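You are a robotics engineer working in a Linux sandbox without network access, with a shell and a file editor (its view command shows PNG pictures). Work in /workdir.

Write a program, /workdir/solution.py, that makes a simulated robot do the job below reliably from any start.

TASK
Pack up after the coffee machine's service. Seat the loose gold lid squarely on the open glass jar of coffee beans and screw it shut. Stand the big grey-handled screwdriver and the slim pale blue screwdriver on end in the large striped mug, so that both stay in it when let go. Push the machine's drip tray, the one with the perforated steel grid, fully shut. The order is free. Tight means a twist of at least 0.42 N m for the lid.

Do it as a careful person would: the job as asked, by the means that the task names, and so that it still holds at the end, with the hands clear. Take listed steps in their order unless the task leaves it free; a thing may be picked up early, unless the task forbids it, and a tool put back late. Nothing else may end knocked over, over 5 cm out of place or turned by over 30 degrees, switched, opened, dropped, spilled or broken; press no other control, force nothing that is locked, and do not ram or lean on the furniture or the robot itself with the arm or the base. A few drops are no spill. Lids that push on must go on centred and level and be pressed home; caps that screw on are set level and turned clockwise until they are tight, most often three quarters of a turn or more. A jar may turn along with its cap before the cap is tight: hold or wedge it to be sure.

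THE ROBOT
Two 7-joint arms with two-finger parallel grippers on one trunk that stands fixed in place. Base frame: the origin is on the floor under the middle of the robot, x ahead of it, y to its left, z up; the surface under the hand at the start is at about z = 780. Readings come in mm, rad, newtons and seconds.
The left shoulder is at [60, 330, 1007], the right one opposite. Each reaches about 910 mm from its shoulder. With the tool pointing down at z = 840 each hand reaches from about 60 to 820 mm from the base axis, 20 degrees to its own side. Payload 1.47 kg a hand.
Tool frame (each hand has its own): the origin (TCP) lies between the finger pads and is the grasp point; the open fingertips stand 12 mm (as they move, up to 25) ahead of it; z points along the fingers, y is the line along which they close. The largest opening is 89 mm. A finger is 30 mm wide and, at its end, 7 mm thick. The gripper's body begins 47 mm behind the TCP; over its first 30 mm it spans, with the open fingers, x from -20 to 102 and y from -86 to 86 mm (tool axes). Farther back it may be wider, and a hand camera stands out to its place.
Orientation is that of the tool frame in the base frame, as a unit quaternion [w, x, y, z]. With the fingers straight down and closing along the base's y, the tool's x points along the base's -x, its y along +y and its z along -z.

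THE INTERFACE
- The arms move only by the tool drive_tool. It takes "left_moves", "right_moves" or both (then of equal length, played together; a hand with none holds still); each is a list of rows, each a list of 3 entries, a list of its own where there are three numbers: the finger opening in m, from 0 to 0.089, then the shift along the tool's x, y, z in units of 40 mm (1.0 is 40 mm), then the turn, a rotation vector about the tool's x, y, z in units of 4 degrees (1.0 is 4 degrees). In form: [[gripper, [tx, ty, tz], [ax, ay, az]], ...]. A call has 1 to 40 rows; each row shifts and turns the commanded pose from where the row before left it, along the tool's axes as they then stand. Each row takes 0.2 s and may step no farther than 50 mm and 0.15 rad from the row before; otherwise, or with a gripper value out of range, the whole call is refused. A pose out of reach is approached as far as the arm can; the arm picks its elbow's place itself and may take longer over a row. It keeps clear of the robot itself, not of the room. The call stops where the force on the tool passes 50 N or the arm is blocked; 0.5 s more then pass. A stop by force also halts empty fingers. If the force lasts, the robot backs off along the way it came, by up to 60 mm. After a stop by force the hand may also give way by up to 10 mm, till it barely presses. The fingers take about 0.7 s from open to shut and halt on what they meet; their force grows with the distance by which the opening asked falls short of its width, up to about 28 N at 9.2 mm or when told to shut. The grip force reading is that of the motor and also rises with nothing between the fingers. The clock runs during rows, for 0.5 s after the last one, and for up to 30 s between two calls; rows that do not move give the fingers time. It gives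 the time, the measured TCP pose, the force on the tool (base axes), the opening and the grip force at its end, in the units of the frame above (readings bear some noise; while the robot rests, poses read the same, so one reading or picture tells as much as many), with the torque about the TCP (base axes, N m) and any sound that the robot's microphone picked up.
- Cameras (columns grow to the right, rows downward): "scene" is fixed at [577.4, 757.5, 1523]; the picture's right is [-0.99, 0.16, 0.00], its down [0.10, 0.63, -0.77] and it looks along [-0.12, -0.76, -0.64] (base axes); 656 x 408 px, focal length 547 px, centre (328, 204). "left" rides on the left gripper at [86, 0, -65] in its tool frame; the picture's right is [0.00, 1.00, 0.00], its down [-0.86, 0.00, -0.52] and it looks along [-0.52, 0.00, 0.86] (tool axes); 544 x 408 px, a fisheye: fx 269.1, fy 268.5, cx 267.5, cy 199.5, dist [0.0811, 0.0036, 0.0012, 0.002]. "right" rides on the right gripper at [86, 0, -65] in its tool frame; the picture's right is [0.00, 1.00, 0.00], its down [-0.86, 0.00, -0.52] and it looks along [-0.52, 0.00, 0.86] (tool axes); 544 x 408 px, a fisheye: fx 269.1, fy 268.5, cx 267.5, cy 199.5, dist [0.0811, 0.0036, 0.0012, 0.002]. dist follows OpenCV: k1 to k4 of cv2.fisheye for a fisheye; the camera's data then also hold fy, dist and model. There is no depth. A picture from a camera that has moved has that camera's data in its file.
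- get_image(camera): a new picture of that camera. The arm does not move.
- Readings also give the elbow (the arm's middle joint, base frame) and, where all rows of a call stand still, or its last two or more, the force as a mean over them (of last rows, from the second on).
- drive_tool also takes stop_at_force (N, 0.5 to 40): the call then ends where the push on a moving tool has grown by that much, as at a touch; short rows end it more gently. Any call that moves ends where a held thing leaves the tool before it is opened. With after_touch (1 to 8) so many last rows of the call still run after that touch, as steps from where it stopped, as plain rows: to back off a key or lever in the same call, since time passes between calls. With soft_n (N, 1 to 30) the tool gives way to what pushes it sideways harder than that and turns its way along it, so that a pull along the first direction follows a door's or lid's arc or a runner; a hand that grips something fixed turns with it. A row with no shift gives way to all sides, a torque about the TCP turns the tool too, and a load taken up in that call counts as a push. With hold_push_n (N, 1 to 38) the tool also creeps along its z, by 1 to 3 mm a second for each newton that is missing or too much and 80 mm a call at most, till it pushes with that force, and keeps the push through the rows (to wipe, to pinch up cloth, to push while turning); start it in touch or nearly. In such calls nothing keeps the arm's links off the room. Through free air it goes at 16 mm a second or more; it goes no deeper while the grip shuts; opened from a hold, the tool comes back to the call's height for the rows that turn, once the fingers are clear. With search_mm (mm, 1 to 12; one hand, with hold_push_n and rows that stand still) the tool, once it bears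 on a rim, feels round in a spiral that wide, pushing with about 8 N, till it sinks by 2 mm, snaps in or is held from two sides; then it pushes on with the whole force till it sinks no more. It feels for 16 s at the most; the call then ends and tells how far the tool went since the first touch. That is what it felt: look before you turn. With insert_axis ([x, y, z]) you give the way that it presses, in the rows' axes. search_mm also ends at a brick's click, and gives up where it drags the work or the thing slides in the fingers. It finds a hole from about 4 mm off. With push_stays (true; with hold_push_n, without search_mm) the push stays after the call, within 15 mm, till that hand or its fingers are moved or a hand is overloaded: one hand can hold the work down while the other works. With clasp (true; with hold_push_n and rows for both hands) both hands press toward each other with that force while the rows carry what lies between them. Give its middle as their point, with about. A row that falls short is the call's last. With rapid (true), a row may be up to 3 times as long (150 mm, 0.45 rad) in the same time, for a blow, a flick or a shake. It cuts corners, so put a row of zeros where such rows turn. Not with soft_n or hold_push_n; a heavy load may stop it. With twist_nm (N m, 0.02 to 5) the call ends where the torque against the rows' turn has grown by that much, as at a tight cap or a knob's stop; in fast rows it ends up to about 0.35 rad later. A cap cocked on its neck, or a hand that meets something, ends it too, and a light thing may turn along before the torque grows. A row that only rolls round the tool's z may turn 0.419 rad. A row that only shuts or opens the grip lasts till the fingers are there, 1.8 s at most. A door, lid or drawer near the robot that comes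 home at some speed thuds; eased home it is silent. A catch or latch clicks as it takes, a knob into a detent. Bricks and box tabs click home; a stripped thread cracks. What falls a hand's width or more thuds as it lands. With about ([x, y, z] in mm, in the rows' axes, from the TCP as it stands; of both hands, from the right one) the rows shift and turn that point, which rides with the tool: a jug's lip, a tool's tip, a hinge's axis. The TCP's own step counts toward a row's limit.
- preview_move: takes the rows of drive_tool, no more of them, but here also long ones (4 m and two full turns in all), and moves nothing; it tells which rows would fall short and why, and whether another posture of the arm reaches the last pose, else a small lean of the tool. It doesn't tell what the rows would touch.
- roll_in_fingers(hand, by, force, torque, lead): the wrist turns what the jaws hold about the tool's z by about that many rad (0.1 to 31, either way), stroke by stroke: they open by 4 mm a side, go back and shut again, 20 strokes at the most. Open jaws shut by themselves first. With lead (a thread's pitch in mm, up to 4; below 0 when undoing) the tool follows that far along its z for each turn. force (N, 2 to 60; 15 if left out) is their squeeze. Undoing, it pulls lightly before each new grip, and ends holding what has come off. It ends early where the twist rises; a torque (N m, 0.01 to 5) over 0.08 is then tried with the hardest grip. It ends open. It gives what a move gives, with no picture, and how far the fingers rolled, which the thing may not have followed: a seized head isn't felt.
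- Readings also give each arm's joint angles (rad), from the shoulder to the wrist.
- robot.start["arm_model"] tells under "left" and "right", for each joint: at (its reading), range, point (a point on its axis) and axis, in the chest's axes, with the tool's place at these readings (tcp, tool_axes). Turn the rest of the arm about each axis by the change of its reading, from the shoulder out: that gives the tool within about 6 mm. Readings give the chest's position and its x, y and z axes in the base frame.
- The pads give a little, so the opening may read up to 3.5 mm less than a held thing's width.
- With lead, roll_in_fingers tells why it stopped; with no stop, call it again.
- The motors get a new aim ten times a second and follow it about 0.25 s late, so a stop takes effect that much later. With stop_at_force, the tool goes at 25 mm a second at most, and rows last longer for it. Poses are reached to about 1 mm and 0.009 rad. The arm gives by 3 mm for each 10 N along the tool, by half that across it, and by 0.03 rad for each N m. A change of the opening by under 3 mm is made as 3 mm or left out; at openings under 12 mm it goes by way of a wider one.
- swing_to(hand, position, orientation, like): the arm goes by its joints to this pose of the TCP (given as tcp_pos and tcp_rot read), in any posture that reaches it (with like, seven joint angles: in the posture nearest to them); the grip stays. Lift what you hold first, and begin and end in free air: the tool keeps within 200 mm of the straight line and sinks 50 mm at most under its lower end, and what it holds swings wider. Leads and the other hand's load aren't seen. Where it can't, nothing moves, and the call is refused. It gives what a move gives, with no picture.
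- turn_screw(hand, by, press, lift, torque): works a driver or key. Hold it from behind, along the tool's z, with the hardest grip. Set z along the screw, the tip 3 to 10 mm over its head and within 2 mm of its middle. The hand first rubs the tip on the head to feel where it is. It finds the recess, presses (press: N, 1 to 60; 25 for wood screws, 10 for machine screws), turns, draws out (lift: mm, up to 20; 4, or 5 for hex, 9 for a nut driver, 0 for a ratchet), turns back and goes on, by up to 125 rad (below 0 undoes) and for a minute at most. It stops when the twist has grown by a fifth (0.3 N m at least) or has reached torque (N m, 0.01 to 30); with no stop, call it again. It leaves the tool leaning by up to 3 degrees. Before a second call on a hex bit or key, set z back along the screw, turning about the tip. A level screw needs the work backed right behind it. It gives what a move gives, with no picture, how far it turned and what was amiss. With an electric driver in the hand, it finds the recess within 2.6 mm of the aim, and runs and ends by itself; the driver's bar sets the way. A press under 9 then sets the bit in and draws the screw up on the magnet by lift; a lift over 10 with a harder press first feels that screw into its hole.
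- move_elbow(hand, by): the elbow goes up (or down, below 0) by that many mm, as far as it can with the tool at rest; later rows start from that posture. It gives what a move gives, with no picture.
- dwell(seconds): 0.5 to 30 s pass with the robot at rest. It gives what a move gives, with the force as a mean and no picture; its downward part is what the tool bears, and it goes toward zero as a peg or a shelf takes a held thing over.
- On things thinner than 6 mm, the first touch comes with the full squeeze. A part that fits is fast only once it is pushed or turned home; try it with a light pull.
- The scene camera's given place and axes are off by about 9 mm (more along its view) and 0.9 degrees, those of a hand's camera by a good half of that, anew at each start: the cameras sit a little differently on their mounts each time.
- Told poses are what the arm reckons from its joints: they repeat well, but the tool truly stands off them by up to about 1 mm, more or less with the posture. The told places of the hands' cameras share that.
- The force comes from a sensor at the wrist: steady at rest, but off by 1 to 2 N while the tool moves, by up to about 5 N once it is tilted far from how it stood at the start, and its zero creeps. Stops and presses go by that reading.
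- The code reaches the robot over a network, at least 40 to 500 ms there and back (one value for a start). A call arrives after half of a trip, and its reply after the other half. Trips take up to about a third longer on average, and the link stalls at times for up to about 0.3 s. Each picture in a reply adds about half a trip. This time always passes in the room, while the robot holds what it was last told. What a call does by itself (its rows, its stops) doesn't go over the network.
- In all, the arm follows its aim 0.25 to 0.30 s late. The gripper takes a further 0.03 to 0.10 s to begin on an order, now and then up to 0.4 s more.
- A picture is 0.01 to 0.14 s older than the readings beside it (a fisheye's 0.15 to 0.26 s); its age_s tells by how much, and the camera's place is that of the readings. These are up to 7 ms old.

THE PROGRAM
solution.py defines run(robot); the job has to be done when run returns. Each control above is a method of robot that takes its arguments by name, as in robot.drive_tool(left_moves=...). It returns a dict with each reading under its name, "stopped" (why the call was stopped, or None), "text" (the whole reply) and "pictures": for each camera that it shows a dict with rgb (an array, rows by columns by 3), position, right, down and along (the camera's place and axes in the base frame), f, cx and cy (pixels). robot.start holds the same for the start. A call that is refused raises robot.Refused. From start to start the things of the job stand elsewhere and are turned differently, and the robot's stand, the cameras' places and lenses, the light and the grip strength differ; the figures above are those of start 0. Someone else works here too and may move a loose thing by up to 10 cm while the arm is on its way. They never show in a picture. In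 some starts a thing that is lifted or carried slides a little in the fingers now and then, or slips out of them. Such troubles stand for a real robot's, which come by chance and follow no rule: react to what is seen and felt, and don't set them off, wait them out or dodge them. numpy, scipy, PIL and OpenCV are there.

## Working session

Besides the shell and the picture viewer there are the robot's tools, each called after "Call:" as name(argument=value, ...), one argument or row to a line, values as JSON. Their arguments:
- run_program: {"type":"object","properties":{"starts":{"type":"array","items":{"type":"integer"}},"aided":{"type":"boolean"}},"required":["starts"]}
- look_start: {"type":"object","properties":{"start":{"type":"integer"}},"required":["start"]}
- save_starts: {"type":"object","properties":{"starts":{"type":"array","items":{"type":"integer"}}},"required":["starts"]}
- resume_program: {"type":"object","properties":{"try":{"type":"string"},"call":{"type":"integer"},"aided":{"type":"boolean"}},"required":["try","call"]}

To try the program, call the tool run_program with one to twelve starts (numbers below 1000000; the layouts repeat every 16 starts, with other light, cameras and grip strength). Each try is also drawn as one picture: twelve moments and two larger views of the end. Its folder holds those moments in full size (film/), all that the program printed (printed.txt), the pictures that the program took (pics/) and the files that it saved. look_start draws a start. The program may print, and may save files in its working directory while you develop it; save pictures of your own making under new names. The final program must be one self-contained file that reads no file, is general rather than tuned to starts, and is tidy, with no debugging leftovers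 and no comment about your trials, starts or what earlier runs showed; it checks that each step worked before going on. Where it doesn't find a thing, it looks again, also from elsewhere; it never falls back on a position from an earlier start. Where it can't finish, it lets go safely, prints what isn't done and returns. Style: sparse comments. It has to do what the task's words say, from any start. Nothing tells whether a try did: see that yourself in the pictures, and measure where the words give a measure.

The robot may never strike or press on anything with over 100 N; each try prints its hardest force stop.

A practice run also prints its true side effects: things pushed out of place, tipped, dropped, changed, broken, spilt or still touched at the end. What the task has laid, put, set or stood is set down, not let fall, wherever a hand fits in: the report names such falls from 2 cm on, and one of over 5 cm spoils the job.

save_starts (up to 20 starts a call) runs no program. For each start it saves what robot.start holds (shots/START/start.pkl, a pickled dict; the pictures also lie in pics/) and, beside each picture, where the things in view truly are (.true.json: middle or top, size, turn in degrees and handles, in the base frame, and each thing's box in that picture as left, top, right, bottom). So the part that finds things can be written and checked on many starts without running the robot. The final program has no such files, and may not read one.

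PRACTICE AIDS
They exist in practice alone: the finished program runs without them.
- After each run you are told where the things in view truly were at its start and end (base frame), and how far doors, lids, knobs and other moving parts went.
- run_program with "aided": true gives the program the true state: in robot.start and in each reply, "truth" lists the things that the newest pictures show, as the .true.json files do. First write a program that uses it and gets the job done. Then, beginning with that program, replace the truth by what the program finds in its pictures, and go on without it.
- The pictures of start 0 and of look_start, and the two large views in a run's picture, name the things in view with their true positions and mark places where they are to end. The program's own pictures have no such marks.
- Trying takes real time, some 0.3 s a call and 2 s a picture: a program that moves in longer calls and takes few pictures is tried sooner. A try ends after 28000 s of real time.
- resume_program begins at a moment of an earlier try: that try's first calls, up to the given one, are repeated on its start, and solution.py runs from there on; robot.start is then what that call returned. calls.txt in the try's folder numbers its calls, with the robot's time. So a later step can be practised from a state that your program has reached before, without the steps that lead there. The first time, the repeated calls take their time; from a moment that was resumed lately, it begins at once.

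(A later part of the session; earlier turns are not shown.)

```bash
cd /workdir && cat src/70_job.py | head -420
```

```text
# ---------------------------------------------------------------- the job

CAMERA, SIGHT = np.array([86.0, 0.0, -65.0]), unit([-0.4, 0.0, 0.92])
PARK = {"left": np.array([400.0, 260.0, BENCH + 290]), "right": np.array([340.0, -130.0, BENCH + 280])}
# x, y, azimuth and tilt of the left hand's looks over the bench
SURVEY = [(400, 260, 180, -5), (420, 220, 270, -5), (520, 240, 360, 25), (640, 200, 360, 30), (450, 330, 80, 5)]
# postures of the right arm: hand down; hand level, wrist clear of the bench; hand facing the left one
HANGING = np.array([0.4, -0.5, 0.1, 2.2, 0.05, 1.4, -2.6])
LEVEL = np.array([1.2, 0.3, -0.45, 2.2, 2.35, 0.95, -2.55])
FACING = np.array([0.96, 0.05, -0.51, 2.38, 1.93, 1.3, -0.9])
MEETING = np.array([390.0, 160.0, BENCH + 240])
TIGHT = 0.62

# parts: clouds of points on the thing; point, axis: the lid's top or the butt; all in the tool frame
Held = namedtuple("Held", "name width parts point axis origin")


def aimed(target, distance, azimuth, tilt):
    """The pose from which the hand's camera has the target in clear view."""
    R = tool_axes(azimuth, tilt)
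    return target - R @ (CAMERA + distance * SIGHT), R


def aligned(first, second, onto_first, onto_second):
    """The turn that takes one direction onto another, and a second one as near as it can."""
    def frame(a, b):
        b = unit(b - a * (a @ b))
        return np.column_stack([a, b, np.cross(a, b)])
    return frame(onto_first, onto_second) @ frame(first, second).T


def thread(degrees):
    """Rows that turn the lid clockwise by so much and follow its thread."""
    step = np.copysign(5.0, degrees)
    return [([0, 0, LID_PITCH * step / 360], [0, 0, np.radians(step)])] * int(degrees / step) + [STILL]


class Job:
    def __init__(self, robot):
        self.robot = robot
        self.left, self.right = Arm(robot, "left"), Arm(robot, "right")
        self.room = Room()
        self.tuning = ()
        self.held = None
        self.lid_home = None
        self.lid_turned = None
        self.lid_askew = False
        self.lid_fell = False
        self.doubtful = []

    # ---- moving and looking

    def safest(self, arm, routes, gap=None, meant=(), whole=False, posture=None):
        """The number of the earliest route that is in reach and about as clear as any."""
        load = self.held.parts if self.held and arm is self.left else ()
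        gap = arm.read("finger_gap") if gap is None else gap
        best, least = None, 700.0
        for k, route in enumerate(routes):
            if 6 * k >= least:
                break
            legs = arm.rehearse(route, posture)
            if legs:
                trail = sum(legs[1:], legs[0] if whole else legs[0][-1:])
                risk = self.room.risk(arm, trail, gap, load, meant) + 6 * k
                if risk < least:
                    best, least, why = k, risk, self.room.last
        if best is None:
            raise Trouble(f"the {arm.name} hand has no clear way to {np.round(routes[0][-1][0])}")
        if least > 0: dbg("safest", best, least, {k: round(v) for k, v in why.items() if v < 20})
        return best

    def travel(self, arm, *goals):
        """Go through free air to the best of these poses."""
        p, R = goals[self.safest(arm, [[goal] for goal in goals])]
        routes = [[(p, R)]]
        for top in (max(arm.p[2], p[2]), BENCH + 290):
            routes.append([(at_height(arm.p, top), arm.R), (at_height(p, top), R), (p, R)])
        for turned in (R, arm.R, tool_axes(0 if arm is self.left else 150)):
            routes.append([(arm.p + 40 * UP, arm.R), (PARK[arm.name], turned), (p, R)])
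        for pose in routes[self.safest(arm, routes, whole=True)]:
            arm.move(*pose)
            self.check_hold()

    def check_hold(self):
        if self.held and abs(self.left.read("finger_gap") - self.held.width) > 6:
            raise Trouble(f"the {self.held.name} slipped out of the fingers")

    def look(self, arm, hiding=True):
        picture = self.robot.get_image(camera=arm.name)["pictures"][arm.name]
        view = View(picture, arm.pose(), arm.read("finger_gap"), *(self.tuning if arm is self.left else ()))
        if hiding and self.held and arm is self.left:
            for part in self.held.parts:
                view.hide(part @ view.hand[1].T + view.hand[0])
        return view

    def survey(self, *names):
        """Look over the bench from several sides, and again from other places for what is missing."""
        for name in names:
            self.room.seen.pop(name, None)
        for shift in ([0, 0, 250], [40, 60, 320], [-40, -50, 290]):
            views = []
            for x, y, azimuth, tilt in SURVEY:
                p = np.add([x, y, BENCH], shift)
                self.travel(self.left, *[(p + rise * UP, tool_axes(azimuth + aside, tilt))
                                         for rise in (0, 60) for aside in (0, 25, -25)])
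                views.append(self.look(self.left))
            if not self.tuning:
                mount, agreeing = calibrate(views, np.array([500.0, 250.0, BENCH]))
                if agreeing < 150:
                    continue
                cast = colour_cast(views)
                self.tuning = mount, cast
                dbg("cast", cast)
                for view in views:
                    view.tones -= cast
            for name in names:
                if name not in self.room.seen:
                    pose = FINDERS[name](views[3:] + views[:3], (540, 210), 340)
                    if pose is not None:
                        self.room.seen[name] = pose
            if all(name in self.room.seen for name in names):
                return

    def locate(self, name):
        """Where a thing was last seen, after a new survey if it was lost."""
        if name not in self.room.seen:
            self.survey(name)
        if name not in self.room.seen:
            raise Trouble(f"the {name} is nowhere to be seen")
        return self.room.seen[name]

    def sight(self, name, viewpoints):
        """Look at a thing from close by until it is where it was last seen; its pose."""
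        misses = 0
        for _ in range(5):
            expected = self.locate(name)
            goals = viewpoints(expected)
            self.travel(self.left, *goals[2 * misses % len(goals):])
            pose = FINDERS[name]([self.look(self.left)], expected, 130)
            if pose is None:
                del self.room.seen[name]
                misses += 1
                continue
            self.room.seen[name] = pose
            if apart(pose, expected) < 15:
                return pose
        raise Trouble(f"the {name} could not be made out")

    def confirm(self, name):
        """A last look before the hand commits itself; the thing's pose."""
        expected = self.room.seen[name]
        pose = FINDERS[name]([self.look(self.left)], expected, 16)
        if pose is None or apart(pose, expected) > 14:
            raise Trouble(f"the {name} is no longer where it was")
        return pose

    def rise(self):
        left = self.left
        if left.p[2] < BENCH + 200 or self.held:
            left.move(at_height(left.p, max(left.p[2], BENCH + 200)), stride=20)

    def put_back(self):
        left, (p, R) = self.left, self.held.origin
        self.travel(left, (p + 170 * UP, R))
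        left.move(p + 45 * UP, stride=25)
        left.feel(p - 10 * UP, 4)
        left.grip(min(OPEN, self.held.width + 22))
        self.held = None
        self.rise()

    def back_off(self):
        """After a mishap: bring the left hand up into free air, keeping only what it holds properly."""
        left = self.left
        left.drive([STILL] * 2)
        gap = left.read("finger_gap")
        if self.held and gap < 2:
            if self.held.name == LID:
                self.lid_fell = self.lid_askew = True
            self.room.seen.pop(self.held.name, None)
            self.held = None
        if not self.held and left.gap == 0:
            left.grip(min(OPEN, gap + 22))
        self.rise()
        if self.held and abs(gap - self.held.width) > 6:
            self.held = self.held._replace(width=gap)
            self.put_back()

    def holding(self, name):
        if self.held and self.held.name != name:
            self.put_back()
        return self.held is not None

    # ---- the drip tray

    def spot_tray(self):
        for p in ([340, -190, BENCH + 280], [310, -100, BENCH + 310], [330, -260, BENCH + 310]):
            self.right.move(p, tool_axes(180))
            tray = find_tray([self.look(self.right)], (430, -180), 200)
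            if tray is not None:
                return tray
        raise Trouble("the drip tray is nowhere to be seen")

    def shut_tray(self):
        right = self.right
        right.move(at_height(right.p, max(right.p[2], BENCH + 180)))
        tray = self.spot_tray()
        way, azimuth, front = heading(tray[3]), tray[3] + 180, at_height(tray, BENCH + 40)
        self.room.machine = at_height(front + 115 * way, BENCH), way
        right.move(at_height(front - 50 * way, BENCH + 180), tool_axes(azimuth))
        right.grip(0)
        right.move(front - 45 * way, tool_axes(azimuth, -10))
        stops = []
        for force in (14, 26):
            if not (right.feel(right.p + 70 * way, force, tool_axes(azimuth, -25), stride=2.5)
                    or right.feel(right.p + 120 * way, force, stride=2.5)):
                raise Trouble("the fingers missed the drip tray")
            stops.append(right.pose()[0])
            latched = "click" in right.reply["text"]
            right.move(right.p - 25 * way)
            if latched:
                break
        right.move(right.p - 20 * way)
        right.gap = OPEN
        right.move(at_height(stops[-1] - 110 * way, BENCH + 230), tool_axes(azimuth))
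        shut = at_height(stops[-1] + 25 * way, BENCH)
        tray = find_tray([self.look(right)], shut - 50 * way, 90)
        if tray is None or apart(tray, shut) > 25 or not (latched or apart(*stops) < 2):
            raise Trouble("the drip tray is not home")
        self.room.machine = shut, way
        self.travel(right, (PARK["right"], tool_axes(180)))

    # ---- the jar

    def take_lid(self):
        left, jar = self.left, self.room.seen.get(JAR)

        def above(lid):
            first = 180 if jar is None else self.stroke_range(jar)[0]
            routes = [[(at_height(lid, BENCH + z), tool_axes(first + aside)) for z in (200, 20)]
                      for aside in (0, -30, 30, -60, 60, -90, 90, -135, 135, 180)]
            return routes[self.safest(left, routes, OPEN)][:1]
        left.gap = OPEN
        lid = self.sight(LID, above)
        if self.lid_home is None:
            self.lid_home = lid
        left.move(lid + 55 * UP, tool_axes(bearing(left.R[:, 0])))
        upturned = self.lid_fell and self.is_upturned(self.confirm(LID))
        self.lift_lid(self.confirm(LID))
        if upturned:
            self.held = self.held._replace(name="upturned lid")

    def is_upturned(self, lid):
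        """Touch the lid's middle with shut fingers: in an upturned one they sink below the rim."""
        left, start = self.left, self.left.p
        left.grip(0)
        left.move(lid + (tip_reach(0) + 12) * UP)
        hollow = not left.feel(lid + (tip_reach(0) - 7) * UP, 4, stride=2)
        left.move(start, stride=15)
        left.grip(OPEN)
        return hollow

    def turn_lid_over(self):
        """Pass the lid to the right hand, which takes it from the closed side and lays it down."""
        left, right = self.left, self.right
        routes = [[(at_height(spot, BENCH + z), tool_axes(azimuth)) for z in (200, 20)]
                  for spot in (self.lid_home, self.held.origin[0]) for azimuth in (-90, -130, -50, -170, -10)]
        self.travel(left, (MEETING, tool_axes(-100, 90)))
        p, R = left.pose()
        grip = self.lid_in_hand() + (LID_HEIGHT + 5.5) * R[:, 2]
        opposite = -R[:, [1, 0, 2]]
        right.swing(grip + 80 * R[:, 2], opposite, FACING)
        try:
            above, down = routes[self.safest(right, routes, OPEN, whole=True)]
            right.settle(grip + 25 * R[:, 2], opposite)
            if right.feel(grip, 4) or abs(right.grip(0) - 2 * LID_RADIUS) > 4:
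                right.grip(OPEN)
                right.move(grip + 80 * R[:, 2], stride=15)
                raise Trouble("the right hand did not get the lid")
            left.grip(OPEN)
            self.held = None
            left.move(p - 70 * R[:, 2], stride=20)
            self.travel(left, (PARK["left"] + [0, 180, 0], tool_axes(-100)))
            right.move(*above)
            right.move(down[0] + 25 * UP, down[1], stride=25)
            right.feel(down[0] - 10 * UP, 4)
            right.grip(OPEN)
            right.move(*above, stride=25)
            self.room.seen[LID] = at_height(down[0], BENCH + LID_HEIGHT)
        finally:
            right.gap = OPEN
            right.swing(PARK["right"], tool_axes(180), HANGING)

    def fetch_lid(self):
        """Get the lid into the left hand, the right way up."""
        for _ in range(2):
            if not self.holding(LID):
                self.take_lid()
            if self.held.name == LID:
                return
            self.turn_lid_over()
        raise Trouble("the lid stays upside down")

    def lift_lid(self, lid):
        left = self.left
        left.settle(lid + 21 * UP, tool_axes(bearing(left.R[:, 0])))
        if left.feel(lid + 5.5 * UP, 5):
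            raise Trouble("a finger met something beside the lid")
        width = left.grip(0)
        if abs(width - 2 * LID_RADIUS) > 4:
            raise Trouble("the fingers did not get the lid")
        p, R = left.pose()
        top = fit_lid(self.look(left), at_height(p, lid[2]), UP, [1.5, 1, 0, 0, 0], 4)[0]
        shape = np.vstack([circle(LID_RADIUS + 2, 24, z) for z in (2.0, -LID_HEIGHT - 4)])
        self.held = Held(LID, width, [(top + shape - p) @ R], (top - p) @ R, UP @ R, (p, R))
        self.lid_turned = None
        left.move(p + 25 * UP, stride=10)
        left.move(at_height(p, BENCH + 175), stride=25)
        self.check_hold()

    def holding_route(self, jar):
        """The right hand's way to a level grip round the jar."""
        routes = []
        for aside in (20, 10, 30, 0, 40, -10, -20):
            azimuth = bearing(jar - self.right.chain.points[0]) + aside
            R = tool_axes(azimuth, 80)
            grip = at_height(jar, BENCH + 58) - 6 * R[:, 2]
            before = grip - 110 * R[:, 2]
            routes.append([(grip - 165 * R[:, 2] + 110 * UP, R), (before, R), (grip, R)])
        return routes[self.safest(self.right, routes, OPEN, (JAR,), True, LEVEL)]

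    def stroke_range(self, jar):
        """The azimuths between which the left hand can twist without meeting the right hand's camera."""
        middle = bearing(self.holding_route(jar)[-1][1][:, 2])
        ranges = [(middle + start, middle + max(start - 70, -45)) for start in range(45, -30, -10)]
        for start, end in ranges:
            legs = self.left.rehearse([(at_height(jar, BENCH + 135), tool_axes(a)) for a in (start, end)])
            rolls = [leg[-1][6] for leg in legs or ()]
            if rolls and -2.7 < rolls[1] < rolls[0] < 2.55:
                return start, end
        raise Trouble("the left hand cannot twist above the jar")

    def lid_in_hand(self):
        """Measure the lid between the fingers again, as it may have slid; the middle of its top."""
        view = self.look(self.left, hiding=False)
        p, R = view.hand
        top, normal, _ = fit_lid(view, p + R @ self.held.point, R @ self.held.axis, [1.5, 0, 1.5, 0, 2], 6)
        self.held = self.held._replace(point=(top - p) @ R, axis=normal @ R)
        return top

    def seat_lid(self):
        left = self.left

        def beside(jar):
            R = tool_axes(self.stroke_range(jar)[0])
            return [(at_height(jar - 50 * R[:, 0], BENCH + 175), R)]

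        def seated():
            self.check_hold()
            top = self.lid_in_hand()
            dbg("seat", top - at_height(jar, BENCH + LID_SEATED), left.pose()[0] - p)
            return top[2] < BENCH + LID_SEATED + 4
        jar = self.sight(JAR, beside)
        self.lid_in_hand()
        axis = self.held.axis
        R = aligned(axis, np.array([1.0, 0, 0]), UP, left.R[:, 0]) if abs(axis[0]) > 0.06 else left.R
        p = at_height(jar, BENCH + LID_SEATED) - R @ self.held.point
        left.move(p + 30 * UP, R)
        left.settle(p + 18 * UP, R)
        if not left.feel(p - 12 * UP, 4, stride=2):
            raise Trouble("the jar is not under the lid")
        if not seated():
            left.feel(p - 6 * UP, 6, stride=1.5)
            if not seated():
                left.drive([STILL] * 3, hold_push_n=4, search_mm=4)
                left.p, left.R = left.pose()
                if not seated():
                    raise Trouble("the lid did not go down over the jar's neck")
        p, R = left.pose()
        self.room.seen[JAR] = at_height(p + R @ self.held.point, jar[2])
        left.grip(OPEN)
        self.held, self.lid_turned, self.lid_askew, self.lid_fell = None, 0.0, False, False

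    def lid_on_jar(self):
        """The middle of the lid's top, which has to sit level and low on the jar."""
        view = self.look(self.left)
        top = find_seated_lid([view], self.room.seen[JAR], 16)
        if top is not None:
            fine, normal, score = fit_lid(view, top, UP, [1.2, 1.2, 1.5, 2, 2], 3)
            if score > 0.45 and fine[2] < top[2] + 4 and normal[2] > np.cos(np.radians(5)):
                return at_height(fine, top[2])
        self.lid_askew = self.lid_turned == 0
        raise Trouble("the lid does not sit squarely on the jar")

    def revisit_lid(self):
        """After a setback: look whether the lid is on the jar, and lift it off if it sits askew."""
        left, jar = self.left, self.locate(JAR)
        left.gap = OPEN
        self.travel(left, (at_height(jar, BENCH + 250), tool_axes(self.stroke_range(jar)[0])))
        top = find_seated_lid([self.look(left)], jar, 130)
        if top is None:
            self.lid_turned = None
            return
        self.room.seen[JAR] = at_height(top, jar[2])
        left.move(top + 45 * UP)
        if self.lid_askew:
            self.lift_lid(top)
            self.held = self.held._replace(origin=(self.lid_home + 5.5 * UP, self.held.origin[1]))

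    def clasp_lid(self, top, azimuth):
        """Grip the lid on the jar; the twist that the wrist reads without load."""
        left = self.left
        left.settle(top + (5.5 - LID_PITCH * min(self.lid_turned, 300) / 360) * UP, tool_axes(azimuth))
        rest = left.read("ft_torque")[2]
        if abs(left.grip(0) - 2 * LID_RADIUS) > 4:
            raise Trouble("the fingers did not get the lid")
        return rest

    def twist(self, top, start, end):
        """Screw the lid down stroke by stroke until it resists with the full torque."""
        left, snug = self.left, False
```

```bash
cd /workdir && cat src/70_job.py | tail -n +420
```

```text
        left, snug = self.left, False
        for _ in range(10):
            rest = self.clasp_lid(top, start)
            if not snug:
                snug = not left.drive(thread(start - end), twist_nm=0.2)
            while snug and wrap(bearing(left.R[:, 0]) - end) > 0 and left.read("ft_torque")[2] - rest < TIGHT:
                left.drive([(np.zeros(3), [0, 0, np.radians(2.5)]), STILL, STILL])
            self.lid_turned += wrap(start - bearing(left.pose()[1][:, 0]))
            tight = left.read("ft_torque")[2] - rest >= TIGHT
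            dbg("turned", self.lid_turned, left.read("ft_torque")[2] - rest)
            left.grip(82)
            if tight:
                return
        raise Trouble("the lid turns without getting tight")

    def untwist(self, top, start, end):
        while self.lid_turned > -30:
            self.clasp_lid(top, end)
            self.left.drive(thread(end - start))
            self.left.grip(82)
            self.lid_turned -= start - end
        self.lid_turned, self.lid_askew = 0.0, True

    def screw_lid(self):
        left, right, jar = self.left, self.right, self.room.seen[JAR]
        start, end = self.stroke_range(jar)
        left.gap = OPEN
        left.move(at_height(jar, BENCH + LID_SEATED + 8), tool_axes(start))
        standby, before, (p, R) = self.holding_route(self.lid_on_jar())
        right.swing(*standby, LEVEL)
        try:
            right.move(*before)
            right.settle(p - 50 * R[:, 2], R)
            if right.feel(p, 5) or abs(right.grip(0) - 2 * JAR_RADIUS) > 6:
                raise Trouble("the right hand did not get round the jar")
            top = self.lid_on_jar()
            self.twist(top, start, end)
            if self.lid_turned < 150:
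                self.untwist(top, start, end)
                raise Trouble("the lid jammed before it was down")
        finally:
            left.grip(OPEN)
            right.grip(OPEN)
            right.move(*before, stride=15)
            right.move(*standby)
            right.swing(PARK["right"], tool_axes(180), HANGING)
        self.rise()

    def close_jar(self):
        if not self.held and (self.lid_turned is not None or self.lid_fell):
            self.revisit_lid()
        if self.lid_turned is None:
            self.fetch_lid()
            self.seat_lid()
        self.screw_lid()

    # ---- the screwdrivers

    def take_driver(self, driver):
        left, opening = self.left, driver.width + 22

        def above(pose):
            middle = pose[:3] + heading(pose[3]) * driver.length / 2
            return [aimed(middle, 270, pose[3] + aside, tilt) for aside in (0, 60, -60, 180) for tilt in (30, 10)]

        def grasp(pose, tilt):
            R = tool_axes(pose[3], tilt)
            spot = at_height(pose[:3] + heading(pose[3]) * (driver.grip - 4), BENCH + 1.5)
            return spot - R @ [-15 * np.sin(np.radians(tilt * 3)), 0, tip_reach(driver.width)], R
        left.gap = opening
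        pose = self.sight(driver.name, above)
        tilts = (30, 25, 20, 15, 10, 5, 0)
        routes = [[(p + 120 * UP, R), (p, R)] for p, R in (grasp(pose, tilt) for tilt in tilts)]
        tilt = tilts[self.safest(left, routes, opening)]
        p, R = grasp(pose, tilt)
        self.travel(left, (p + 120 * UP, R))
        left.move(p + 70 * UP)
        seen = self.confirm(driver.name)
        way = heading(seen[3])
        pose = np.r_[seen[:3] + way * (way @ (pose - seen)[:3]), seen[3]]
        p, R = grasp(pose, tilt)
        left.settle(p + 25 * UP, R)
        if left.feel(p, 4, stride=3) and left.p[2] > p[2] + 4:
            raise Trouble(f"a finger met something beside the {driver.name}")
        width = left.grip(0)
        if abs(width - driver.width) > 4.5:
            raise Trouble(f"the fingers did not get the {driver.name}")
        p, R = left.pose()
        butt, axis = (pose[:3] - p) @ R * [1, 0, 1], unit(way @ R * [1, 0, 1])
        parts = [rod_points(driver, butt, axis, *span) for span in ((-5, driver.neck), (driver.neck + 3, driver.length))]
        self.held = Held(driver.name, width, parts, butt, axis, (p, R))
        self.look(left)
        left.move(p + 25 * UP, stride=10)
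        self.rise()
        self.check_hold()
        self.look(left)

    def insertions(self, driver, mug):
        """Routes that lower the held screwdriver into the mug, leaning as it will come to rest."""
        held = self.held
        tip = held.point + driver.length * held.axis
        lean, back = (10, 15) if driver is BLUE else (32, 27)
        others = [bearing(-axis) for _, axis, _ in self.room.stood.values()]
        routes = []
        for body in (130, 110, 150, 90, 170, 70, 190, 50, 210, 230):
            leanings = [(others[0] + side * swing, side * 10) for swing in (60, 100) for side in (1, -1)] if others else [
                (body + (170 if driver is BLUE else -110), 0)]
            for azimuth, aside in leanings:
                def pose(height, back, lean):
                    down = -np.sin(np.radians(lean)) * heading(azimuth) - np.cos(np.radians(lean)) * UP
                    R = aligned(held.axis, np.array([0, 0, -1.0]), down, heading(body))
                    spot = mug + aside * heading(azimuth + 90) - back * heading(azimuth)
                    return at_height(spot, BENCH + height) - R @ tip, R
                routes.append([pose(135, 0, 15), pose(80, 0, 15), pose(18, back, lean), pose(MUG_FLOOR, back, lean)])
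        return routes

    def lower_driver(self, driver, mouth, low):
        """Down through the mug's mouth, over into the lean, and on until the tip bears on the floor."""
        left = self.left

        def tip_height():
            p, R = left.pose()
            return (p + R @ (self.held.point + driver.length * self.held.axis))[2] - BENCH
        if left.feel(mouth[0], 3, mouth[1]):
            raise Trouble(f"the {driver.name} met the mug's rim")
        if left.feel(low[0], 4, low[1]):
            self.check_hold()
            ease = Path(left.p, left.R, *mouth)
            left.move(*ease.at(0.25))
        touched = left.feel(left.p - (tip_height() + 15) * UP, 3, stride=2)
        dbg("floor", tip_height() - MUG_FLOOR)
        self.check_hold()
        if not touched or tip_height() > MUG_FLOOR + 22:
            raise Trouble(f"the {driver.name} did not get down to the mug's floor")

    def trace_driver(self, driver):
        """A screwdriver that was lost is on the bench, or else it may have fallen into the mug."""
        if driver.name not in self.room.seen and driver.name not in self.room.stood:
            self.survey(driver.name)
            if driver.name not in self.room.seen:
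                self.room.stood[driver.name] = (driver.length - MUG_HEIGHT) * UP, -UP, driver
                self.inspect_mug()

    def stand_driver(self, driver):
        left = self.left
        if not self.holding(driver.name):
            self.trace_driver(driver)
            if driver.name in self.room.stood:
                return
            self.take_driver(driver)

        def beside(mug):
            return [aimed(mug + aside * heading(azimuth + 90), distance, azimuth, -15)
                    for distance in (300, 340) for azimuth in (130, 100, 160, 70) for aside in (-85, 85)]
        mug = self.sight(MUG, beside)
        routes = self.insertions(driver, mug)
        meant = (MUG, "handle", *self.room.stood)
        for _ in range(2):
            hover, mouth, low, floor = routes[self.safest(left, routes, driver.width + 20, meant)]
            self.travel(left, hover)
            if left.rehearse([mouth, low, floor]):
                break
        self.look(left)
        try:
            self.lower_driver(driver, mouth, low)
            if not mug_in_place(self.look(left), mug):
                raise Trouble("the mug is no longer where it was")
        except Trouble:
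            if left.read("finger_gap") > 2:
                left.feel(mouth[0], 8, mouth[1])
            left.move(*hover, stride=15)
            raise
        left.grip(driver.width + 20)
        held, self.held = self.held, None
        del self.room.seen[driver.name]
        p, R = left.pose()
        self.room.stood[driver.name] = p + R @ held.point - mug, R @ held.axis, driver
        left.move(left.p - 50 * left.R[:, 2], stride=12)
        left.move(left.p + 70 * UP)
        self.inspect_mug()
        if driver.name not in self.room.stood:
            raise Trouble(f"the {driver.name} did not stay in the mug")

    def inspect_mug(self):
        """Note how the screwdrivers stand in the mug; look on the bench for one that is not seen there."""
        left, room, views = self.left, self.room, []
        drivers = [driver for _, _, driver in room.stood.values()]
        left.gap = OPEN
        for azimuths, leeway in (((130, 60), 0.0), ((95, 165), 0.09)):
            for azimuth in azimuths:
                self.travel(left, *[aimed(self.locate(MUG) + 30 * UP, distance, azimuth + aside, tilt)
                                    for distance in (260, 300) for aside in (0, 30) for tilt in (5, -10)])
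                views.append(self.look(left))
            mug = FINDERS[MUG](views, room.seen[MUG], 130)
            if mug is not None:
                room.seen[MUG] = mug
            self.doubtful = []
            for driver in drivers:
                butt, axis, score = find_standing(driver, views, room.seen[MUG])
                room.stood[driver.name] = butt - room.seen[MUG], axis, driver
                if score + leeway < (0.45 if driver is BLUE else 0.59):
                    self.doubtful.append(driver.name)
            if not self.doubtful:
                return
        self.survey(*self.doubtful)
        for name in self.doubtful:
            if name in room.seen:
                del room.stood[name]

    # ---- the whole

    def attempt(self, step, *arguments):
        try:
            step(*arguments)
            return True
        except (Trouble, self.robot.Refused) as trouble:
            print(f"setback: {trouble}")
            dbg("TROUBLE", str(trouble))
            return False

    def persist(self, tries, step, *arguments):
        """Try a step until it works; True if it did."""
        for failures in range(1, tries + 1):
            if self.attempt(step, *arguments):
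                return True
            self.attempt(self.back_off)
            if self.held and failures % 2 == 0:
                self.attempt(self.put_back)
        return False


def run(robot):
    job = Job(robot)
    undone = []
    if not job.persist(4, job.shut_tray):
        undone.append("the drip tray is not shut")
    job.persist(2, job.survey, LID, JAR, MUG, BLUE.name, GREY.name)
    if not job.persist(8, job.close_jar):
        undone.append("the jar is not screwed shut")
    for driver in (BLUE, GREY) * 2:
        job.persist(4, job.stand_driver, driver)
    for driver in (BLUE, GREY):
        if driver.name not in job.room.stood or driver.name in job.doubtful:
            undone.append(f"the {driver.name} was not seen standing in the mug")
    print("not done: " + "; ".join(undone) if undone else "all done")
```

```bash
cd /workdir && cat src/30_view.py src/40_things.py
```

```text
# ---------------------------------------------------------------- pictures

LIGHT, YELLOW, WARM = range(3)
TONES = np.array([[1 / 3, 1 / 3, 1 / 3], [-0.58, 1.0, -0.42], [1.0, 0.0, -1.0]], np.float32)


class View:
    """A hand camera's picture as three tones; wood and grey things both have no yellow.

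    A mount is the camera's true pose against its told one: mm, then turns in 1/500 rad.
    """

    def __init__(self, picture, hand, gap, mount=np.zeros(6), cast=0.0):
        self.tones = np.log(blur(picture["rgb"], 0.5) + 12) @ TONES.T - cast
        self.focus = np.float32([picture["f"], picture["fy"]])
        self.middle = np.float32([picture["cx"], picture["cy"]])
        self.dist = np.r_[picture["dist"][::-1], 1.0].astype(np.float32)
        axes = np.column_stack([picture[k] for k in ("right", "down", "along")])
        self.told = np.array(picture["position"], float), Rotation.from_matrix(axes).as_matrix()
        self.hand, self.gap = hand, gap
        self.remount(mount)

    def pose(self, mount):
        return self.told[0] + self.told[1] @ mount[:3], self.told[1] @ turn(mount[3:] / 500)

    def remount(self, mount):
        self.eye, self.axes = self.pose(mount)
        self.free = np.pad(np.ones(np.array(self.tones.shape[:2]) - 6, np.uint8), 3)
        for box in hand_boxes(self.gap)[:9]:
            self.hide(box_points(box, 15.0) @ self.hand[1].T + self.hand[0])

    def hide(self, points):
        cv2.fillConvexPoly(self.free, cv2.convexHull(self.pixels(points).astype(np.int32)), 0)

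    def pixels(self, points):
        c = ((points - self.eye) @ self.axes).astype(np.float32)
        off = np.hypot(c[..., 0], c[..., 1]) + 1e-6
        angle = np.minimum(np.arctan2(off, c[..., 2]), 1.5)
        scale = angle * np.polyval(self.dist, angle ** 2) / off
        return self.middle + self.focus * c[..., :2] * scale[..., None]

    def sample(self, points):
        """The tones at a 2-D array of points, and whether the picture shows each."""
        uv = self.pixels(points)
        return (cv2.remap(self.tones, uv, None, cv2.INTER_LINEAR, borderMode=cv2.BORDER_REPLICATE),
                cv2.remap(self.free, uv, None, cv2.INTER_NEAREST) > 0)


def colour_cast(views):
    """The camera's tint, from the yellow in the wood and the warmth of the coolest bright things."""
    tones = np.vstack([view.tones[view.free > 0] for view in views])
    bright = tones[np.abs(tones[:, LIGHT] - 5.0) < 0.35]
    return np.float32([0.0, np.median(bright[:, YELLOW]), np.percentile(bright[:, WARM], 2) + 0.05])


def level_grid(centre, half, step):
    """A level square of points; rows run along y and columns along x."""
    span = np.arange(-round(half / step), round(half / step) + 1) * step
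    x, y = np.meshgrid(span, span)
    return np.stack([x, y, 0 * x], -1) + centre


def blur(image, sigma):
    return cv2.GaussianBlur(np.asarray(image, np.float32), (0, 0), sigma)


def grain(view, grid):
    """The bench's texture seen from straight above, evened out in brightness and contrast."""
    tones, shown = view.sample(grid)
    detail = blur(tones[..., LIGHT], 0.7) - blur(tones[..., LIGHT], 4.0)
    sight = view.eye - grid
    steep = sight[..., 2] > 0.55 * np.linalg.norm(sight, axis=-1)
    return detail / np.sqrt(blur(detail ** 2, 6.0) + 2e-4), shown & steep


def peak(score):
    """Where a score map peaks (column, row), to a fraction, and its curvature there."""
    _, _, _, (c, r) = cv2.minMaxLoc(score)
    if not (0 < r < score.shape[0] - 1 and 0 < c < score.shape[1] - 1):
        return None
    s = score[r - 1:r + 2, c - 1:c + 2].astype(float)
    mixed = (s[0, 2] + s[2, 0] - s[0, 0] - s[2, 2]) / 4
    bend = np.array([[2 * s[1, 1] - s[1, 0] - s[1, 2], mixed], [mixed, 2 * s[1, 1] - s[0, 1] - s[2, 1]]])
    if np.linalg.eigvalsh(bend)[0] < 0.004:
        return None
    return np.array([c, r]) + np.linalg.solve(bend, [(s[1, 2] - s[1, 0]) / 2, (s[2, 1] - s[0, 1]) / 2]), bend


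def matches(first, second, grid, reach):
    """Bench spots in two grain pictures that show the same, with a weight matrix for each."""
    (a, a_shown), (b, b_shown), half = first, second, 18
    step = grid[0, 1, 0] - grid[0, 0, 0]
    usable = cv2.erode((a_shown & b_shown).astype(np.uint8), np.ones((2 * half + 1,) * 2, np.uint8))
    found, wide = [], half + reach
    for r in range(wide, len(grid) - wide, 22):
        for c in range(wide, len(grid) - wide, 22):
            if usable[r, c]:
                score = cv2.matchTemplate(b[r - wide:r + wide + 1, c - wide:c + wide + 1],
                                          a[r - half:r + half + 1, c - half:c + half + 1], cv2.TM_CCOEFF_NORMED)
                top = peak(score) if score.max() > 0.6 else None
                if top:
                    shift = np.r_[(top[0] - reach) * step, 0]
                    found.append((grid[r, c], grid[r, c] + shift, np.linalg.cholesky(top[1] / 0.1).T))
    return found


def calibrate(views, centre):
    """The camera's mount that makes the views agree on the wood grain round a spot on the bench."""
    mount, grid = np.zeros(6), level_grid(centre, 330, 1.25)
    for view in views:
        view.remount(mount)
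    for reach in (24, 4):
        grains = [grain(view, grid) for view in views]
        links = []
        for i, j in combinations(range(len(views)), 2):
            found = matches(grains[i], grains[j], grid, reach)
            if found:
                a, b, weight = map(np.array, zip(*found))
                links.append((i, j, (a - views[i].eye) @ views[i].axes, (b - views[j].eye) @ views[j].axes, weight))

        def misses(x):
            poses = [view.pose(x) for view in views]

            def spots(k, rays):
                rays = rays @ poses[k][1].T
                return poses[k][0][:2] + rays[:, :2] * ((centre[2] - poses[k][0][2]) / rays[:, 2:])
            return np.concatenate([x / 8] + [
                np.einsum("nij,nj->ni", weight, spots(i, a) - spots(j, b)).ravel() for i, j, a, b, weight in links])

        for scale in (5.0, 0.7):
            fit = least_squares(misses, mount, loss="cauchy", f_scale=scale)
            mount = fit.x
        for view in views:
            view.remount(mount)
    dbg("calibration", mount, np.median(np.abs(fit.fun[6:])), len(fit.fun) // 2)
    return mount, int(np.sum(np.abs(fit.fun[6:]) < 1.0)) // 2


# ---------------------------------------------------------------- what the things look like

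TRAY, LID, JAR, MUG = "drip tray", "lid", "bean jar", "striped mug"
LID_RADIUS, LID_HEIGHT, LID_SEATED, LID_PITCH = 35.3, 15.0, 124.5, 4.0
JAR_RADIUS, RING_RADIUS, RING_HEIGHT = 42.0, 33.4, 104.0
MUG_RADIUS, MUG_HEIGHT, MUG_FLOOR = 40.0, 91.0, 5.0
GRID_HEIGHT = 34.0

# profile: (distance from the butt, radius); neck: where the handle ends; grip: where it is taken
Driver = namedtuple("Driver", "name length neck width grip profile")
BLUE = Driver("blue screwdriver", 130.0, 71.0, 15.0, 15.0, np.array(
    [(0, 0), (0.5, 4), (5, 7.5), (44, 7.5), (58, 6.1), (66, 7), (71, 6), (71.5, 1.8), (125, 1.8), (130, 0)]))
GREY = Driver("grey screwdriver", 219.0, 106.0, 22.0, 60.0, np.array(
    [(0, 0), (1, 6), (8, 11), (57, 11.2), (90, 7.6), (98, 8.2), (105, 6.5), (106.5, 3.3), (211, 3.5), (219, 0)]))


def ramp(value, low, high):
    return np.clip((value - low) / (high - low), 0.0, 1.0)


def circle(radius, count, height=0.0, span=360.0):
    angles = np.radians((np.arange(count) + 0.5) * span / count - span / 2)
    return np.column_stack([radius * np.cos(angles), radius * np.sin(angles), np.full(count, height)])


def units(vectors):
    return vectors / np.linalg.norm(vectors, axis=-1, keepdims=True)


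def placed(points, origins, xs, zs=UP):
    """Points given in a thing's own axes, for many poses of the thing."""
    ys = units(np.cross(zs, xs))
    return origins[:, None] + points @ np.stack([xs, ys, np.cross(xs, ys)], 1)


def yellowish(tones):
    return ramp(tones[..., YELLOW], 0.03, 0.11)


def golden(tones):
    return np.maximum(yellowish(tones), 0.7 * ramp(tones[..., LIGHT], 5.46, 5.54))


def neutral(tones):
    return ramp(tones[..., WARM], 0.3, 0.05)


def bluish(tones):
    return ramp(tones[..., WARM], 0.02, -0.08)


def light(tones):
    return tones[..., LIGHT]


def excess(view, tone, here, there):
    """By how much a tone is stronger at some points than at others, and where both are shown."""
    (a, a_shown), (b, b_shown) = view.sample(here), view.sample(there)
    return np.clip(tone(a) - tone(b), -1.0, 1.0), a_shown & b_shown


def edges(view, inside, outside):
    """How sharply the picture changes across an outline."""
    (a, a_shown), (b, b_shown) = view.sample(inside), view.sample(outside)
    change = np.linalg.norm((a - b) * np.float32([1.0, 3.0, 1.2]), axis=-1)
    return np.sqrt(np.minimum(change, 1.0)), a_shown & b_shown


def both_sides(values):
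    return np.minimum(*np.split(values, 2, axis=-1))


def joined(*signs):
    return tuple(np.hstack(part) for part in zip(*signs))


# Each of the following takes many poses of a thing and gives evidence for each of them.

def lid_signs(view, tops):
    return excess(view, golden, tops[:, None] + np.vstack([circle(30, 16), circle(15, 8)]),
                  tops[:, None] + np.vstack([circle(42, 16), circle(47, 8)]))


def lid_outline(view, tops, normals=UP):
    """The top's rounded rim, and the skirt's lower edge on the side that faces the camera."""
    xs = units(np.cross(normals, np.cross(view.eye - tops, normals)))
    rims = (np.vstack([circle(LID_RADIUS + d, 72), circle(LID_RADIUS + d, 24, -LID_HEIGHT, 120)]) for d in (-0.6, 0.6))
    return edges(view, *(placed(rim, tops, xs, normals) for rim in rims))


def jar_signs(view, rings):
    ring = rings[:, None] + circle(RING_RADIUS, 20)
    return joined(*(excess(view, golden, ring, rings[:, None] + circle(RING_RADIUS + d, 20)) for d in (-7, 7)))


def jar_outline(view, rings):
    """The gold ring under the jar's thread is a wire 4 mm thick: it has two edges."""
    wire = rings[:, None] + circle(RING_RADIUS, 72)
    across = units(np.cross(np.cross(UP, circle(1, 72)), wire - view.eye))
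    return joined(*(edges(view, wire + side * 1.4 * across, wire + side * 2.6 * across) for side in (-1, 1)))


def mug_stripes(view, rims, yellow=(46, 56, 83), pale=(35, 66, 74), count=8):
    """Yellow and pale bands at their heights, on the side that faces the camera."""
    xs = units((view.eye - rims) * [1, 1, 0] + 1e-6)
    bands = (np.vstack([circle(MUG_RADIUS, count, z - MUG_HEIGHT, 110) for z in heights]) for heights in (yellow, pale))
    contrast, shown = excess(view, yellowish, *(placed(band, rims, xs) for band in bands))
    facing = np.linalg.norm((view.eye - rims)[:, :2], axis=1) > MUG_RADIUS + 0.25 * (view.eye - rims)[:, 2]
    return contrast, shown & facing[:, None]


def mug_signs(view, rims):
    mouth, shown = view.sample(rims[:, None] + circle(33, 10))
    pale = neutral(mouth) * ramp(light(mouth), 3.8, 4.4) - 0.3
    return joined(mug_stripes(view, rims, (51, 51), (70, 30), 6), (pale, shown), mug_lip(view, rims))


def mug_lip(view, rims):
    lip, outside = rims[:, None] + circle(37, 12), rims[:, None] + circle(46, 12)
    return excess(view, lambda tones: neutral(tones) * ramp(light(tones), 4.3, 5.1), lip, outside)


def mug_outline(view, rims):
    return edges(view, *(rims[:, None] + circle(MUG_RADIUS + d, 72) for d in (-1.0, 1.0)))


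def along_driver(view, butts, axes, spots):
    """Spots (along, across) on a screwdriver, across being square to the line of sight."""
    across = units(np.cross(axes, butts - view.eye))
    return butts[:, None] + spots[:, :1] * axes[:, None] + spots[:, 1:] * across[:, None]


def contour(driver, spacing, fewest):
    """Spots all round a screwdriver's outline, and the outward direction at each."""
    spots, normals = [], []
    for a, b in zip(driver.profile, driver.profile[1:]):
        count = max(fewest, round(np.linalg.norm(b - a) / spacing))
        spots += [a + (b - a) * (k + 0.5) / count for k in range(count)]
        normals += [unit([a[1] - b[1], b[0] - a[0]])] * count
    return tuple(np.vstack([part, np.multiply(part, [1, -1])]) for part in (spots, normals))


def driver_signs(driver, view, butts, axes):
    spots, normals = contour(driver, 18.0, 0)
    spots, normals = np.vstack([spots, [(0, 0)] * 2]), np.vstack([normals, [(-1, 0), (-2, 0)]])
    handle = spots[:, 0] < driver.neck
    inside = np.column_stack([np.maximum(spots[:, 0], 6), 0.35 * spots[:, 1] * handle])

    def tone(tones):
        return np.where(handle & (driver is BLUE), bluish(tones), neutral(tones))
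    return excess(view, tone, *(along_driver(view, butts, axes, s) for s in (inside, spots + 6 * normals)))


def driver_outline(driver, view, butts, axes):
    spots, normals = contour(driver, 5.0, 3)
    return excess(view, lambda tones: -2 * tones[..., WARM],
                  *(along_driver(view, butts, axes, spots + d * normals) for d in (-1.8, 1.8)))


def handle_signs(driver, view, butts, axes):
    """A handle against any background: the right colour, and an edge on both of its sides."""
    spots, normals = contour(driver, 5.0, 2)
    spots, normals = spots[spots[:, 0] < driver.neck], normals[spots[:, 0] < driver.neck]
    inside, outside = (along_driver(view, butts, axes, spots + d * normals) for d in (-2.0, 2.0))
    tones = view.sample(along_driver(view, butts, axes, (spots - 2 * normals) * [1, 0.4]))[0]
    colour = bluish(tones) * ramp(light(tones), 4.4, 4.8) if driver is BLUE else (
        neutral(tones) * ramp(tones[..., YELLOW], -0.01, 0.02) * ramp(light(tones), 3.0, 3.4))
    sharp, shown = edges(view, inside, outside)
    sideways = np.linalg.norm(np.cross(axes, units(butts - view.eye)), axis=1, keepdims=True)
    return both_sides(sharp * colour) * ramp(sideways, 0.0, 0.3), both_sides(shown)


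def tray_signs(view, fronts, axes):
    """The steel grid: two big dark holes behind the middle of its bowed front."""
    holes = np.repeat([(29.0, -15.5, 0), (29.0, 15.5, 0)], 8, axis=0)
    rings = np.tile(circle(1, 8), (2, 1))
    y, x = np.linspace(-95, 95, 8), np.array([35.0, 55.0, 75.0, 95.0])
    bow = np.column_stack([4 + 16 * (y / 108) ** 2, y, 0 * y])
    sides = np.column_stack([np.r_[x, x], np.repeat([-1.0, 1.0], 4), np.zeros(8)])
    steel = np.vstack([holes + 13 * rings, bow + [4, 0, 0], sides * [1, 104, 1]])
    dark = np.vstack([holes + 5 * rings, bow - [5, 0, 0], sides * [1, 112, 1]])
    return excess(view, light, placed(steel, fronts, axes), placed(dark, fronts, axes))
```

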